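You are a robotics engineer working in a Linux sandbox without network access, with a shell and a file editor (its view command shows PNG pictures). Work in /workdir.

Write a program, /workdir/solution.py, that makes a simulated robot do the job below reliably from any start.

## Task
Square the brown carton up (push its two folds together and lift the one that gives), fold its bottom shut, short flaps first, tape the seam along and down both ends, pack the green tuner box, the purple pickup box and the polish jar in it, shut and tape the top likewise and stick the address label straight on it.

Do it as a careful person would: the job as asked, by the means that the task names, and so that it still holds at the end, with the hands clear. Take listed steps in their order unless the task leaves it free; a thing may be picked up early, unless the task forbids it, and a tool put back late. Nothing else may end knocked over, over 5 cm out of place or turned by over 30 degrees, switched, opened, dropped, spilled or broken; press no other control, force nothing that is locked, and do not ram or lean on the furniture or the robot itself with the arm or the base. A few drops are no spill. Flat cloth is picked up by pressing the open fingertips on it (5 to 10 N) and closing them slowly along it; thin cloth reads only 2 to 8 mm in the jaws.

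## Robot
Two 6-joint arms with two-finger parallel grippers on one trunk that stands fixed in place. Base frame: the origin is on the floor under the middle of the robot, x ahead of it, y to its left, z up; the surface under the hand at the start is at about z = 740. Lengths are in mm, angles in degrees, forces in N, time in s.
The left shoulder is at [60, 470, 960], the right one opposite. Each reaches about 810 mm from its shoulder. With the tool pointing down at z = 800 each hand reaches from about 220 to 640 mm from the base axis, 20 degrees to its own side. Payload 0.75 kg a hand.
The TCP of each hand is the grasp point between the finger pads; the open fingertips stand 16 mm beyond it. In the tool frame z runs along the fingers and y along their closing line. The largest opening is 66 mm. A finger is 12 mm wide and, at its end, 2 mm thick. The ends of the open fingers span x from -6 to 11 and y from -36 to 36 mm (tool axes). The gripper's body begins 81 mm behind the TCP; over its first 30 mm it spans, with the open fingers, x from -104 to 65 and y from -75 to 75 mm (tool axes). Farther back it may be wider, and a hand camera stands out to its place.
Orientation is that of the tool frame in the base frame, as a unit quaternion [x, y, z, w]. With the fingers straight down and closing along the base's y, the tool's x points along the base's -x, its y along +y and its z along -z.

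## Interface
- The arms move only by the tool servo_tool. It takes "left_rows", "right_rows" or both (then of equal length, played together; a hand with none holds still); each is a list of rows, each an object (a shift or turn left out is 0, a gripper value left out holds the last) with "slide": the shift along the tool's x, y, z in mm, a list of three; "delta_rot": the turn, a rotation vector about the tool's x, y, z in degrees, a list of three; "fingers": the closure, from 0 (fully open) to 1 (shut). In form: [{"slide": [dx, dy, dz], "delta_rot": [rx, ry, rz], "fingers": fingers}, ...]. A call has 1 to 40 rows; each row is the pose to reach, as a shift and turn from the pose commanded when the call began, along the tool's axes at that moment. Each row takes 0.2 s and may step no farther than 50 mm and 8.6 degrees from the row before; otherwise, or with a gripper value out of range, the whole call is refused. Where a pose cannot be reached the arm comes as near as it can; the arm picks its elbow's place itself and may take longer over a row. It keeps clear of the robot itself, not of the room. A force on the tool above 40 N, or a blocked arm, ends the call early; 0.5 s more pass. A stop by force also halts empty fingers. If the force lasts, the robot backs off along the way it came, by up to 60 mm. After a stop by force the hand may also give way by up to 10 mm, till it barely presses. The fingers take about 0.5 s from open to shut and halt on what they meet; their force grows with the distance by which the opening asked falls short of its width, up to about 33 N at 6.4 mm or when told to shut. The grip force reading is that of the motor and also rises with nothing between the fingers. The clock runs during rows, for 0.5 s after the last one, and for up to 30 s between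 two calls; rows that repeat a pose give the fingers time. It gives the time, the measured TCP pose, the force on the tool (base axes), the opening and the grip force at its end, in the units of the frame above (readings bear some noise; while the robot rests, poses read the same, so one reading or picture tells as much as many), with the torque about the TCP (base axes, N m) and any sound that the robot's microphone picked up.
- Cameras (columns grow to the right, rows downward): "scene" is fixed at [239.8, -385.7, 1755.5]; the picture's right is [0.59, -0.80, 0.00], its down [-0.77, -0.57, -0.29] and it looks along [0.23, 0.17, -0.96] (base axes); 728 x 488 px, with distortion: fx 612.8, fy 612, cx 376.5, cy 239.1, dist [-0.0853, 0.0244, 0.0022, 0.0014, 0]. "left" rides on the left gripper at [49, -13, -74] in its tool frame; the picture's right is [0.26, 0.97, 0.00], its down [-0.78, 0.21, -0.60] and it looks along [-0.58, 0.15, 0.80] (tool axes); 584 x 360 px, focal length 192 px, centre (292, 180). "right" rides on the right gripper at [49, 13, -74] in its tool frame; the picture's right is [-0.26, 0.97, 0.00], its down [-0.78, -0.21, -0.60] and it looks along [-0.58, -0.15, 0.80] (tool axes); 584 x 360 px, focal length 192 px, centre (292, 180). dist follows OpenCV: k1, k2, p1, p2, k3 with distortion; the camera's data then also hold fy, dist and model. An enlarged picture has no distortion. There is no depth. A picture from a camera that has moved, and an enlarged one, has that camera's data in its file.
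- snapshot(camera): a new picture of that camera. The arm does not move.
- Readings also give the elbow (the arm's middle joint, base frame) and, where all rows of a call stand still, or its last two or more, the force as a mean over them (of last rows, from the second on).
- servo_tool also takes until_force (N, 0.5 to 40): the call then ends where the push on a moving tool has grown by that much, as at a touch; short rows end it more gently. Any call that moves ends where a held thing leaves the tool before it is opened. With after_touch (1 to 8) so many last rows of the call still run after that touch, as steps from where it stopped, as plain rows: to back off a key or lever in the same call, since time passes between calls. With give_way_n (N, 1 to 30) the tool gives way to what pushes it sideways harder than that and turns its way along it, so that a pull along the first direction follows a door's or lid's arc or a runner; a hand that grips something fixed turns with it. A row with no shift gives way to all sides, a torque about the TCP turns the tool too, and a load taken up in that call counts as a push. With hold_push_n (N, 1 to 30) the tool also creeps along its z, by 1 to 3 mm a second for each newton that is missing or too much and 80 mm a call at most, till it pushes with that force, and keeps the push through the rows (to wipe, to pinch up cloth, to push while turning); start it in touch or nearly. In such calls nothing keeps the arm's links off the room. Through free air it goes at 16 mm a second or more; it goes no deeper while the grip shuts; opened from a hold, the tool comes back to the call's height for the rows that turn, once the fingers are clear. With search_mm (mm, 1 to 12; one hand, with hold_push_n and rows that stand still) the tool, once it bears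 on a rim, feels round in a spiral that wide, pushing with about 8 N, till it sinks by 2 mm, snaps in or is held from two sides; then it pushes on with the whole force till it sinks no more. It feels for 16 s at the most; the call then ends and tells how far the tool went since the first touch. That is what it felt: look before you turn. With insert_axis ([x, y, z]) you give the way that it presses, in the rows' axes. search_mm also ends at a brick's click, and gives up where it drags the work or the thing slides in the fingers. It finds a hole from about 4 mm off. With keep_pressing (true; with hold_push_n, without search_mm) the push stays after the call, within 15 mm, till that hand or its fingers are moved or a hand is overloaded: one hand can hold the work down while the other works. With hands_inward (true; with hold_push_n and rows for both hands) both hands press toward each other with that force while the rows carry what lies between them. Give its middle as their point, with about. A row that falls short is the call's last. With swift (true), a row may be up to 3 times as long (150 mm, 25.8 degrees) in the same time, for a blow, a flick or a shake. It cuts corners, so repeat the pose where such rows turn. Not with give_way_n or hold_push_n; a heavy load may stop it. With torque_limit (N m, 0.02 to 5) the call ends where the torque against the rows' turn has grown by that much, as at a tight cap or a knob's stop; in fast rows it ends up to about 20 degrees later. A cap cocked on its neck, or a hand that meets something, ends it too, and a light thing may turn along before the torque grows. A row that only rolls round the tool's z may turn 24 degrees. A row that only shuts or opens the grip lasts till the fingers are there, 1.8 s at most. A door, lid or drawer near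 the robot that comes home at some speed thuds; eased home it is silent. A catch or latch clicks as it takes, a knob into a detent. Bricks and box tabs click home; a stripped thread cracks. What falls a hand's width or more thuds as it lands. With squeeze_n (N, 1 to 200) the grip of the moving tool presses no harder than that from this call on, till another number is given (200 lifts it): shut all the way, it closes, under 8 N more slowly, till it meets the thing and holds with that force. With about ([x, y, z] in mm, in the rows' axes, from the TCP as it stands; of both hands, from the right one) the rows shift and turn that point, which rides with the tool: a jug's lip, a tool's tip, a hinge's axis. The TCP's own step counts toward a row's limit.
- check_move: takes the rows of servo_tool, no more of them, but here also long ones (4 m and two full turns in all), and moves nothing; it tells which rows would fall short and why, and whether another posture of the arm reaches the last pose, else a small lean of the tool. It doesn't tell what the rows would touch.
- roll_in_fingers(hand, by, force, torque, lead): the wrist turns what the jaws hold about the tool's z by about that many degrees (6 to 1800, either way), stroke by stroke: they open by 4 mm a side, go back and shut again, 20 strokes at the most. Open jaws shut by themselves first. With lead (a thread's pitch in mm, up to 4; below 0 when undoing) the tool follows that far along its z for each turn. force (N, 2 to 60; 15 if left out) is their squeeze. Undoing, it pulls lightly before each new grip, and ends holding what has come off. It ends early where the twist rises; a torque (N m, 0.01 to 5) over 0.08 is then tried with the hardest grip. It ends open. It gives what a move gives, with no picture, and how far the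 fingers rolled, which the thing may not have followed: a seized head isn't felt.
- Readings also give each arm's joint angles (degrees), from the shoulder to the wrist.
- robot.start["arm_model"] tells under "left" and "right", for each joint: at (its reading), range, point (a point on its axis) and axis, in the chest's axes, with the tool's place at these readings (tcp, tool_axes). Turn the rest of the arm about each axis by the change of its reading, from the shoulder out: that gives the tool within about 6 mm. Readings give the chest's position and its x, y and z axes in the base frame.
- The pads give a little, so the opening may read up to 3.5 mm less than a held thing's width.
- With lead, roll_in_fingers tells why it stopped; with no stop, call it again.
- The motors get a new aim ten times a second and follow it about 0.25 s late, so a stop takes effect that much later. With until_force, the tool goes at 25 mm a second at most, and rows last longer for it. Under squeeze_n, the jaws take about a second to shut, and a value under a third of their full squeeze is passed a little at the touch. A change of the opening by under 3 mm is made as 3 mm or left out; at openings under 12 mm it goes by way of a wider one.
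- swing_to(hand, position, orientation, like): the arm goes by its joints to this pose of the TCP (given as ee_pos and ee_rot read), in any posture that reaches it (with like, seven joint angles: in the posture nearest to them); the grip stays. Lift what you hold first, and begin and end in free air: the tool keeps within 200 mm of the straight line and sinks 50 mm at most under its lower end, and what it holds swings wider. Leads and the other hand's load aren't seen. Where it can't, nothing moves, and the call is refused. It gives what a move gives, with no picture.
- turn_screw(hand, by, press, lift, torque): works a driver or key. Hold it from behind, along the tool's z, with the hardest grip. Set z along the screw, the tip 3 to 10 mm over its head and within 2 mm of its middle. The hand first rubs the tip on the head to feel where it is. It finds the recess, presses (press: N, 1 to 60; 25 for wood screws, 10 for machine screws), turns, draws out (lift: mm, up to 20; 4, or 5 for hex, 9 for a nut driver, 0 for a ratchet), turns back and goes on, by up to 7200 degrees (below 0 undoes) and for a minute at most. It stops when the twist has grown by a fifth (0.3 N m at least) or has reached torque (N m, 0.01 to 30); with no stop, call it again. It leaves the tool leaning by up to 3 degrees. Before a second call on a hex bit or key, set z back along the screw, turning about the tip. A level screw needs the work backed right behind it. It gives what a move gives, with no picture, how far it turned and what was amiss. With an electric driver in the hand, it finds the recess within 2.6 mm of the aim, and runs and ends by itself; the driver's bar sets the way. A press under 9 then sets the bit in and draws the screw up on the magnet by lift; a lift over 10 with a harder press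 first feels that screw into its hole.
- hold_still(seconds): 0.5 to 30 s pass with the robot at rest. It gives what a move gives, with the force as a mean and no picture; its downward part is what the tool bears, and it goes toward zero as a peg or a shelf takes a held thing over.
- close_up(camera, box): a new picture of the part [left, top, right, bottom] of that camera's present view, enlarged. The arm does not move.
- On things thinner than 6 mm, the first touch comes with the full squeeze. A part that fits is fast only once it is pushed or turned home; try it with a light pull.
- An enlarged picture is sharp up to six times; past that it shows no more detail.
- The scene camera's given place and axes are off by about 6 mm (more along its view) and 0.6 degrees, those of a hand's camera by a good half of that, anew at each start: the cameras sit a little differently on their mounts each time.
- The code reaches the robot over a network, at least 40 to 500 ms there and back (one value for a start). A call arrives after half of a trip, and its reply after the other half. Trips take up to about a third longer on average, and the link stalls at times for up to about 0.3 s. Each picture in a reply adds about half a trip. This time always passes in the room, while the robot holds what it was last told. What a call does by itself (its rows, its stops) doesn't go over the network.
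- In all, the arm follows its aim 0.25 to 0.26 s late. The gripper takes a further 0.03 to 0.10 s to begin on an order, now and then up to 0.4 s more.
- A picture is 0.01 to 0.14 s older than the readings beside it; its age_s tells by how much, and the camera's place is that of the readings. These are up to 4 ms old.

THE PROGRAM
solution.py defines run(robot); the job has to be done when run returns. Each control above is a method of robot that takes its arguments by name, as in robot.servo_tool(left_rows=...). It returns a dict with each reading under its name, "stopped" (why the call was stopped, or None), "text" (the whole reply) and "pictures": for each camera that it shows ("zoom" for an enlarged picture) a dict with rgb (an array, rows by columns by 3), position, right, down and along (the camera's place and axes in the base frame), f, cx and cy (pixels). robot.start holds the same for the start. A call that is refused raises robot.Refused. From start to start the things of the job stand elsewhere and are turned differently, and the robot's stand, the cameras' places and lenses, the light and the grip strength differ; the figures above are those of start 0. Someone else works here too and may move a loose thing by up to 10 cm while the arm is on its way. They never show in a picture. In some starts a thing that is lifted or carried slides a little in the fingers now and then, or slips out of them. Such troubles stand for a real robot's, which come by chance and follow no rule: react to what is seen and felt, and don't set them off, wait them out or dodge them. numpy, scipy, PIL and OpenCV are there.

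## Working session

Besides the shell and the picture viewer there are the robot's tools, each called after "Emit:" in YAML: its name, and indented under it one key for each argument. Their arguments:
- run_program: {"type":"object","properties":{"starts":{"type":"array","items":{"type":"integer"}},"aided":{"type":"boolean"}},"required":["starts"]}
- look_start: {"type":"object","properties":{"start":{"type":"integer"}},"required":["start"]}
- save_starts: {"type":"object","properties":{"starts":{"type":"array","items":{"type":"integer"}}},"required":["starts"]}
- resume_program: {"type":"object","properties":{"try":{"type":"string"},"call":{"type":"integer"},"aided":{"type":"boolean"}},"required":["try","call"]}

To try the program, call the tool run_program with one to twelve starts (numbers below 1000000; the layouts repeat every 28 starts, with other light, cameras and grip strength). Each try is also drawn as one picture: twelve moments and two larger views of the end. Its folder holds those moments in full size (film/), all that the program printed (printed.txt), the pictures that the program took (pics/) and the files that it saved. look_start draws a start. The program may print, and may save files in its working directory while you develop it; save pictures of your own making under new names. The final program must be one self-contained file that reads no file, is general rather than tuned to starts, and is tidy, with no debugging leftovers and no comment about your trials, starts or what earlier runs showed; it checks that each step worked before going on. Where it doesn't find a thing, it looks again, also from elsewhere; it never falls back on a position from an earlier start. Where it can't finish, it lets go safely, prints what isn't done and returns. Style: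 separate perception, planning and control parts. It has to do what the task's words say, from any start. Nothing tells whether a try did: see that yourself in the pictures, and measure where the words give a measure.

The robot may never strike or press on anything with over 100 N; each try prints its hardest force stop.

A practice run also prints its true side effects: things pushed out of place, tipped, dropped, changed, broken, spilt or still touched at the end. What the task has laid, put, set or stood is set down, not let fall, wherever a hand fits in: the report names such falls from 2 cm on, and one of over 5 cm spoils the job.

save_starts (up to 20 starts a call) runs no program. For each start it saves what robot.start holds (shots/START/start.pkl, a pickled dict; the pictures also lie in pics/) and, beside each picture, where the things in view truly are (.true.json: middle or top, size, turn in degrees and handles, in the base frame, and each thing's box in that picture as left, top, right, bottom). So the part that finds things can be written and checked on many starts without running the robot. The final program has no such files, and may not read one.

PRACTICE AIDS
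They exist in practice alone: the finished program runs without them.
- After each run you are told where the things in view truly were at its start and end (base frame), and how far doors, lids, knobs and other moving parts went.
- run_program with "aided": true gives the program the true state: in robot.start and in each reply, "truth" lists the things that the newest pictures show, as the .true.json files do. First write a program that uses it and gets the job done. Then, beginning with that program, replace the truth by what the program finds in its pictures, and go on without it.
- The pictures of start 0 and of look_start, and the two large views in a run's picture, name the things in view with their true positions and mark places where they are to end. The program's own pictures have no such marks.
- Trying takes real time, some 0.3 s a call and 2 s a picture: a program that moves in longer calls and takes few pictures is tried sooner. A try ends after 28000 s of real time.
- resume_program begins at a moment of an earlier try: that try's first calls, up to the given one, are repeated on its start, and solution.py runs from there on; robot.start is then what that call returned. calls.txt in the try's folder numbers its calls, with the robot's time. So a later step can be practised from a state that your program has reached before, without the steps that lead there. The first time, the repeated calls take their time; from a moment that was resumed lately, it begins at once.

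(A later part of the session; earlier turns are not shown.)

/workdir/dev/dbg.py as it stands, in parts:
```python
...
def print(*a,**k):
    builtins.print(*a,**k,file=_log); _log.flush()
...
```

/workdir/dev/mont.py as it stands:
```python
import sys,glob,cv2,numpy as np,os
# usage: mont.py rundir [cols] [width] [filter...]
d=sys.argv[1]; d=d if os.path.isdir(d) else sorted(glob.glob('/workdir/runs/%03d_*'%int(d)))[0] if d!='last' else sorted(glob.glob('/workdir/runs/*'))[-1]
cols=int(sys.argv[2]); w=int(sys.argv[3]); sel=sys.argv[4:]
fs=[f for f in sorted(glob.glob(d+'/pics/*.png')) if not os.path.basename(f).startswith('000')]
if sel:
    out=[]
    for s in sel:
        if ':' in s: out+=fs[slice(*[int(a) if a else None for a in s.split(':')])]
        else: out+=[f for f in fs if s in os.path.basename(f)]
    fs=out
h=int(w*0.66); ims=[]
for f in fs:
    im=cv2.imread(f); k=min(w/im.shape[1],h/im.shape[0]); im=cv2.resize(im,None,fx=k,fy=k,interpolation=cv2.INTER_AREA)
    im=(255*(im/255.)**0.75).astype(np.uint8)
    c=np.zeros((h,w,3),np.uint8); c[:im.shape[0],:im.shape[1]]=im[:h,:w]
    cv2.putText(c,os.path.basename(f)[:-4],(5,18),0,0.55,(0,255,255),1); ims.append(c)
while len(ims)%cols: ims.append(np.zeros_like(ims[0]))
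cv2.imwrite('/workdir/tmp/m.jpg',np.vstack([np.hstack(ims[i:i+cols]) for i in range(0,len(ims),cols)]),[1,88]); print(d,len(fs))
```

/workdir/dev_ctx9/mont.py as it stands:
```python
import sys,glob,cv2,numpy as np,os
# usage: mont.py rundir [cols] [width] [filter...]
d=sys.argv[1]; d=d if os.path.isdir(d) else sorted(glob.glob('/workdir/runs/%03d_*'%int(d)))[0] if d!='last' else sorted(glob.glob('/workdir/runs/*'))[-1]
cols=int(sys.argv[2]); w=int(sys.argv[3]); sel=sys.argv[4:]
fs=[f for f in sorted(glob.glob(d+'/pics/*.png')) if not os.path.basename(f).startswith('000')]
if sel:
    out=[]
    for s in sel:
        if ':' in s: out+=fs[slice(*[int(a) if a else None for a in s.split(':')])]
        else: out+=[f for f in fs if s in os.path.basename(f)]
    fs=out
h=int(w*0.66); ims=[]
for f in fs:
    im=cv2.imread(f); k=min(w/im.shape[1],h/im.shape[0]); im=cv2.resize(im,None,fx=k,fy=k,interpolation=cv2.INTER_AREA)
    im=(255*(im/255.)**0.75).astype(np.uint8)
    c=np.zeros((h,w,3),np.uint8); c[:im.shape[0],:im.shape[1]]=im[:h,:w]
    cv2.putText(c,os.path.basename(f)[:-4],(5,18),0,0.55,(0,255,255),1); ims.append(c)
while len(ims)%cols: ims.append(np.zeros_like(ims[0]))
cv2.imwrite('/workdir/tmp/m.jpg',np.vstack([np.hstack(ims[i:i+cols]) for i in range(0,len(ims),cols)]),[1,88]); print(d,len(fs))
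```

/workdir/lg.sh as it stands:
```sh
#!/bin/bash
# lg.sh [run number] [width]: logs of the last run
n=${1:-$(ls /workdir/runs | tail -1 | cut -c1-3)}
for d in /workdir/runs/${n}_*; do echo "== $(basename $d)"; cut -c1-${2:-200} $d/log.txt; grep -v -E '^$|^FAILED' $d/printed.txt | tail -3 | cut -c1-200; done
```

Emit:
resume_program:
  try: "065_start32"
  call: 218
  aided: true

```text
start 32: the program ran to its end; ended at 703 s after 210 calls; force stops 1, the hardest at 40 N; side effects: parts carton right top is still touched; parts carton back top is still touched; picture: runs/069_start32/film.png
truly, at the start (base frame, mm): brown carton middle [445.0, -115.0, 742.0], turned -90.0 degrees; green tuner box middle [444.0, 108.0, 757.0], turned 102.0 degrees; brown carton inside top [400.0, -115.0, 828.0], turned -90.0 degrees; purple pickup box middle [332.0, 126.0, 759.0], turned 155.0 degrees; polish jar middle [353.0, 249.0, 761.0], turned -56.0 degrees; address label middle [516.0, 125.0, 815.0], turned -90.0 degrees; brown carton front bottom flap middle [351.0, -115.0, 742.0], turned to 0.0 degrees (shut 90.0, open 0.0); brown carton left bottom flap middle [355.0, -80.0, 749.0], turned to 0.0 degrees (shut 90.0, open 0.0); brown carton left wall middle [445.0, -80.0, 749.0], turned to 2.0 degrees (shut 90.0, open 0.0); brown carton back bottom flap middle [351.0, -285.0, 752.0], turned to 0.0 degrees (shut 90.0, open 0.0); brown carton back wall middle [445.0, -285.0, 752.0], turned to 178.0 degrees (shut 90.0, open 0.0); brown carton front top flap middle [539.0, -115.0, 742.0], turned to 0.0 degrees (shut 90.0, open 0.0); brown carton left top flap middle [535.0, -80.0, 749.0], turned to 0.0 degrees (shut 90.0, open 0.0); brown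 carton back top flap middle [539.0, -285.0, 752.0], turned to 0.0 degrees (shut 90.0, open 0.0); label feeder middle [576.0, 125.0, 777.0], turned -90.0 degrees; leaflet middle [784.0, -200.0, 873.0], turned -90.0 degrees
truly, at the end (base frame, mm): brown carton middle [564.0, -56.0, 792.0], turned -57.0 degrees; green tuner box middle [465.0, -66.0, 764.0], turned -58.0 degrees; brown carton inside top [491.0, -104.0, 748.0], turned -57.0 degrees; purple pickup box middle [465.0, -67.0, 800.0], turned 122.0 degrees; polish jar middle [522.0, -155.0, 768.0], turned 165.0 degrees; address label middle [516.0, 125.0, 815.0], turned -90.0 degrees; brown carton left top flap middle [427.0, -5.0, 882.0], turned to 1.4 degrees (shut 90.0, open 0.0); brown carton right top flap middle [535.0, -174.0, 829.0], turned to 103.5 degrees (shut 90.0, open 0.0); brown carton left wall middle [426.0, -4.0, 792.0], turned to 88.0 degrees (shut 90.0, open 0.0); brown carton back wall middle [422.0, -156.0, 792.0], turned to 92.0 degrees (shut 90.0, open 0.0); brown carton back top flap middle [422.0, -156.0, 886.0], turned to 0.7 degrees (shut 90.0, open 0.0); brown carton right wall middle [559.0, -208.0, 792.0], turned to 88.0 degrees (shut 90.0, open 0.0); brown carton right bottom flap middle [535.0, -173.0, 745.0], turned to 89.7 degrees (shut 90.0, open 0.0); brown carton back bottom flap middle [458.0, -133.0, 742.0], turned to 90.0 degrees (shut 90.0, open 0.0); brown carton left bottom flap middle [451.0, -40.0, 745.0], turned to 89.7 degrees (shut 90.0, open 0.0); brown carton front bottom flap middle [528.0, -80.0, 742.0], turned to 90.0 degrees (shut 90.0, open 0.0)
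truly, parts that move: brown carton front bottom flap turns from 90 (shut) to 0 (open) degrees: 0 at the start, 0 to 90.3 on the way, 90 at the end; brown carton left bottom flap turns from 90 (shut) to 0 (open) degrees: 0 at the start, 0 to 90 on the way, 89.7 at the end; brown carton left wall turns from 90 (shut) to 0 (open) degrees: 2 at the start, 2 to 88 on the way, 88 at the end; brown carton back bottom flap turns from 90 (shut) to 0 (open) degrees: 0 at the start, 0 to 90.3 on the way, 90 at the end; brown carton back wall turns from 90 (shut) to 0 (open) degrees: 178 at the start, 92 to 178 on the way, 92 at the end; brown carton front top flap turns from 90 (shut) to 0 (open) degrees: 0 at the start, 0 to 3.9 on the way, 2.6 at the end; brown carton left top flap turns from 90 (shut) to 0 (open) degrees: 0 at the start, -1.3 to 2.1 on the way, 1.4 at the end; brown carton back top flap turns from 90 (shut) to 0 (open) degrees: 0 at the start, 0 to 2.1 on the way, 0.7 at the end
FAILED close_flaps Trouble('the right hand cannot reach')
```

```bash
cd /workdir; ./lg.sh 069 150 | tail -n +13 | grep -v "red tape" | grep -v "^ *\[* *-\?[0-9]* .*\]$" | cut -c1-150; python3 dev/mont.py runs/069_start32 4 345 zoom
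```

```text
  gun #238 25,4,18 phi -13 lag -3,-3,0 F -6,-11,8 w 22 rip
     ~  C 357,-206,876 y-45.0 t90; wall 88; Blrfb 90,-,90,90; Tlrfb -1,0,3,-
[steady] #242 t=411 | L 447,-89,939 lag 2,0,-3 F 5,-6,18 w 0
  gun #243 102,4,13 phi 57 lag 1,-3,1 F -12,9,-2 w 22 rip
     ~  C 351,-201,876 y-45.0 t90; wall 87; Blrfb 90,90,90,90; Tlrfb -1,-,3,-
  gun #245 107,4,13 phi 57 lag 1,-3,1 F -12,10,-1 w 22 
  gun #246 113,4,13 phi 57 lag 0,-3,1 F -12,10,-1 w 22 rip
  gun #247 117,4,13 phi 57 lag 1,-3,1 F -12,10,0 w 22 
  gun #248 122,4,13 phi 57 lag 1,-3,1 F -12,10,-3 w 22 
  gun #249 128,5,13 phi 57 lag 0,-3,1 F -12,10,-1 w 22 
  gun #250 141,8,1 phi 55 lag -3,-5,9 F -12,10,-5 w 22 
   edge 9,0,0
  gun #251 133,4,-16 phi 59 lag 6,-2,-2 F 6,-2,1 w 22 
   wall 9,0,0
  gun #252 129,4,-64 phi 56 lag 8,0,3 F 17,-11,-7 w 22 rip
  gun #255 127,3,-66 phi 48 lag 8,-1,3 F 18,-12,-6 w 22 
  gun #256 131,3,-64 phi 42 lag 4,-1,-1 F 20,-11,-3 w 22 
  gun #257 132,0,-63 phi 37 lag 5,1,-2 F 17,-11,-2 w 22 
  gun #258 130,-1,-61 phi 31 lag 7,0,-3 F 16,-11,-1 w 22 
     ~  C 366,-215,876 y-43.0 t90; wall 88; Blrfb 90,90,90,90; Tlrfb -1,-,3,-
    261 heard: snap
     ~ tape done #281 t=466 cpu 2: C 365,-215,876 y-43.0 t90; wall 88; Blrfb 90,90,90,90; Tlrfb -1,-,-,-
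plan (420, -130, 20) {'left': (20, 35, 180), 'right': (50, 20, 0)}
   see #286 0.75 430,-163,47,87,90,89,90,89 err 2,-11,0,-1
[held] #289 t=491 | L 340,-77,867 lag 0,0,-1 F -15,18,4 w 66 | R 524,-255,862 lag 1,1,-1 F 1,-11,-5 w 66 q 12,56,43,33,104,56
     ~  C 368,-219,876 y-40.0 t90; wall 88; Blrfb 90,90,90,90; Tlrfb -1,0,-,1
[turning] #291 t=497 | L 418,-7,955 lag 2,0,-2 F -9,15,4 w 66 | R 418,-253,942 lag 2,0,1 F 9,-12,-8 w 66
     ~  C 326,-122,915 y-86.0 t90; wall 87; Blrfb 89,89,90,90; Tlrfb -1,0,-,0
[turning] #293 t=504 | L 417,-8,947 lag 3,1,-4 F -9,15,4 w 66 | R 421,-254,952 lag -1,0,1 F 12,-11,-9 w 66
     ~  C 500,-120,981 y-91.0 t89; wall 87; Blrfb 89,89,90,90; Tlrfb -1,0,-,0
[turning] #295 t=509 | L 376,-10,837 lag 0,2,-4 F -8,21,6 w 66 | R 461,-246,844 lag 1,0,-3 F -8,-15,6 w 66
     ~  C 490,-92,792 y-71.0 t90; wall 87; Blrfb 89,89,90,-; Tlrfb 2,2,3,0
[turning] #297 t=510 | L 376,-12,833 lag 0,4,-10 F -15,27,13 w 66 | R 462,-247,838 lag 0,1,-6 F -6,-16,10 w 66
     ~  C 491,-93,792 y-71.0 t90; wall 87; Blrfb 89,89,90,-; Tlrfb 1,1,3,0
[turning] #299 t=511 | L 377,-14,833 lag -1,6,-17 F -15,29,16 w 66 | R 463,-250,826 lag -1,4,-2 F -8,-18,6 w 66
     ~  C 492,-95,792 y-71.0 t90; wall 87; Blrfb 89,89,90,90; Tlrfb 1,1,3,-
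   !301 stopped in row 1 (left hand): the force on the tool passed its limit at 40 N (th
[turning] #301 t=512 | L 377,-16,833 lag 0,0,0 F -1,3,0 w 66 | R 464,-252,820 lag -2,6,-2 F 0,-2,0 w 66
     ~  C 493,-97,792 y-71.0 t90; wall 87; Blrfb 89,89,90,90; Tlrfb 1,1,3,-
   see #311 0.91 416,-135,18,92,1,2,2,4 err 8,-13,-1,4
     ~ turn_over done #312 t=530 cpu 10: C 493,-97,792 y-71.0 t90; wall 87; Blrfb 89,-,-,-; Tlrfb 1,1,3,0
plan work (440, -100, 51) 3.2
   see #317 0.92 416,-135,18,92,2,3,0,4 err 7,-12,-1,4
   see #325 0.95 440,-94,48,92,3,4,-2,4 err 10,-10,-2,4
     ~ move_to_work done #326 t=549 cpu 3: C 489,-18,792 y-40.0 t90; wall 87; Blrfb -,89,90,90; Tlrfb 1,0,3,0
plan pack polis 0,0,26 9,49,-87 0.2
   see #337 0.91 439,-94,48,92,3,1,-3,3 err 9,-10,-2,4
[put] #341 t=578 | R 490,-140,757 lag -1,2,2 F -2,-2,4 w 66
plan pack green 0,0,26 -26,0,-97 0.1
   see #354 0.84 439,-94,48,92,3,1,-3,3 err 9,-10,-2,4
[put] #358 t=608 | R 400,-59,758 lag 0,0,-1 F 3,2,5 w 66
plan pack purpl 0,0,26 50,0,-87 0.1
   see #371 0.85 439,-94,48,92,3,1,-3,3 err 10,-10,-2,4
[put] #375 t=632 | R 397,-56,792 lag 1,0,0 F -3,-3,4 w 66
     ~ pack done #378 t=635 cpu 2: C 489,-18,792 y-40.0 t90; wall 87; Blrfb 89,89,90,90; Tlrfb 1,0,3,0
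plan work (440, -100, 51) 3.1
plan (90, 45, 180) (-83, 40, 0, 42, 180) (-97, -52, 180, -25) (-99, -34, 0, 0)
   see #383 0.93 439,-94,48,92,3,1,-2,4 err 10,-10,-2,4
     ~ slid C 489,-18,792 y-40.0 t90; wall 87; Blrfb 89,89,90,90; Tlrfb 1,0,3,0
   see #391 0.79 439,-94,49,93,3,3,-2,3 err 9,-10,-1,5
[square] #394 t=657 | L 432,21,917 lag -1,-1,-3 F -10,14,3 w 2 | R 551,-164,907 lag -3,3,-2 F -4,-5,0 w 2
     ~  C 491,-24,792 y-39.0 t90; wall 87; Blrfb 89,89,90,90; Tlrfb 0,0,1,0
[short] #396 t=662 | R 483,-107,838 lag -1,0,-7 F 1,2,8 w 56
     ~  C 491,-26,792 y-40.0 t90; wall 87; Blrfb 89,89,90,90; Tlrfb 0,95,1,0
[press 5] #404 t=676 | R 476,-186,829 lag 3,3,7 F -21,-7,4 w 0 q 19,59,49,39,101,56
   see #410 0.85 445,-104,50,92,2,2,100,3 err 11,-11,-1,4
[pushed] #413 t=688 | L 434,0,866 lag 2,-5,9 F -11,16,4 w 65
     ~  C 564,-56,792 y-57.0 t90; wall 87; Blrfb 89,89,90,90; Tlrfb 2,103,2,0
[pushed] #417 t=694 | L 429,22,825 lag 5,-8,18 F -2,5,3 w 40
     ~  C 564,-56,792 y-57.0 t90; wall 87; Blrfb 89,89,90,90; Tlrfb 1,103,2,0
[press 5] #422 t=698 | L 431,20,827 lag 3,-5,16 F -4,5,0 w 40
     ~ low C 564,-56,792 y-57.0 t90; wall 87; Blrfb 89,89,90,90; Tlrfb 1,103,2,0
[24] #424 t=700 | L 427,12,840 lag 2,-3,7 F -5,9,2 w 22
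     ~  C 564,-56,792 y-57.0 t90; wall 88; Blrfb 89,89,90,90; Tlrfb 1,103,2,0
[56] #426 t=702 | L 428,12,847 lag 2,-2,4 F -4,11,3 w 0
     ~  C 564,-56,792 y-57.0 t90; wall 88; Blrfb 89,89,90,90; Tlrfb 1,103,2,0
unreachable right None
FAILED close_flaps #427 Trouble('the right hand cannot reach') play:265 < move:306 < fold_back:1943 < close_flaps:1986 < run:2305
     ~ end C 564,-56,792 y-57.0 t90; wall 88; Blrfb 89,89,90,90; Tlrfb 1,103,2,0
[end] #428 t=702 | L 428,12,847 lag 2,-2,4 F -4,11,3 w 0 | R 479,-191,827 lag 0,8,9 F 0,-2,3 w 0 q 18,59,49,39,101,56
runs/069_start32 4
```

View /workdir/tmp/m.jpg

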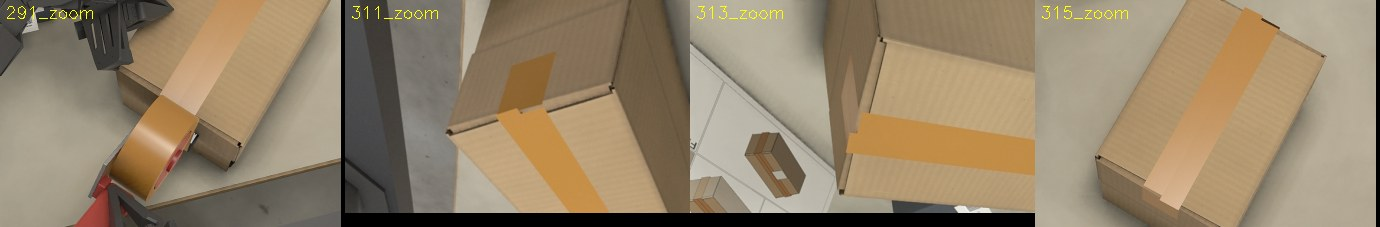

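```bash
cd /workdir; python3 - <<'E'
import cv2,numpy as np,glob
fs=sorted(glob.glob('runs/069_start32/pics/*.png'))[-10:]; print([f[-13:-4] for f in fs])
def L(f,box=None,k=1):
    im=cv2.imread(f)
    if box: im=im[box[1]:box[3],box[0]:box[2]]
    im=cv2.resize(im,None,fx=k,fy=k,interpolation=cv2.INTER_CUBIC); return (255*(im/255.)**0.7).astype(np.uint8)
sc=[f for f in fs if 'scene' in f]; lf=[f for f in fs if 'left' in f][-1]
i=sc.index([f for f in sc if f>lf][0])
cv2.imwrite('tmp/m.jpg',np.hstack([L(sc[i],(270,180,470,360),2),L(sc[i+1],(270,180,470,360),2),L(lf)]))
E
```

```text
['435_scene', '/446_left', '447_right', '448_scene', '452_scene', '456_scene', '461_scene', '463_scene', '465_scene', '466_scene']
```

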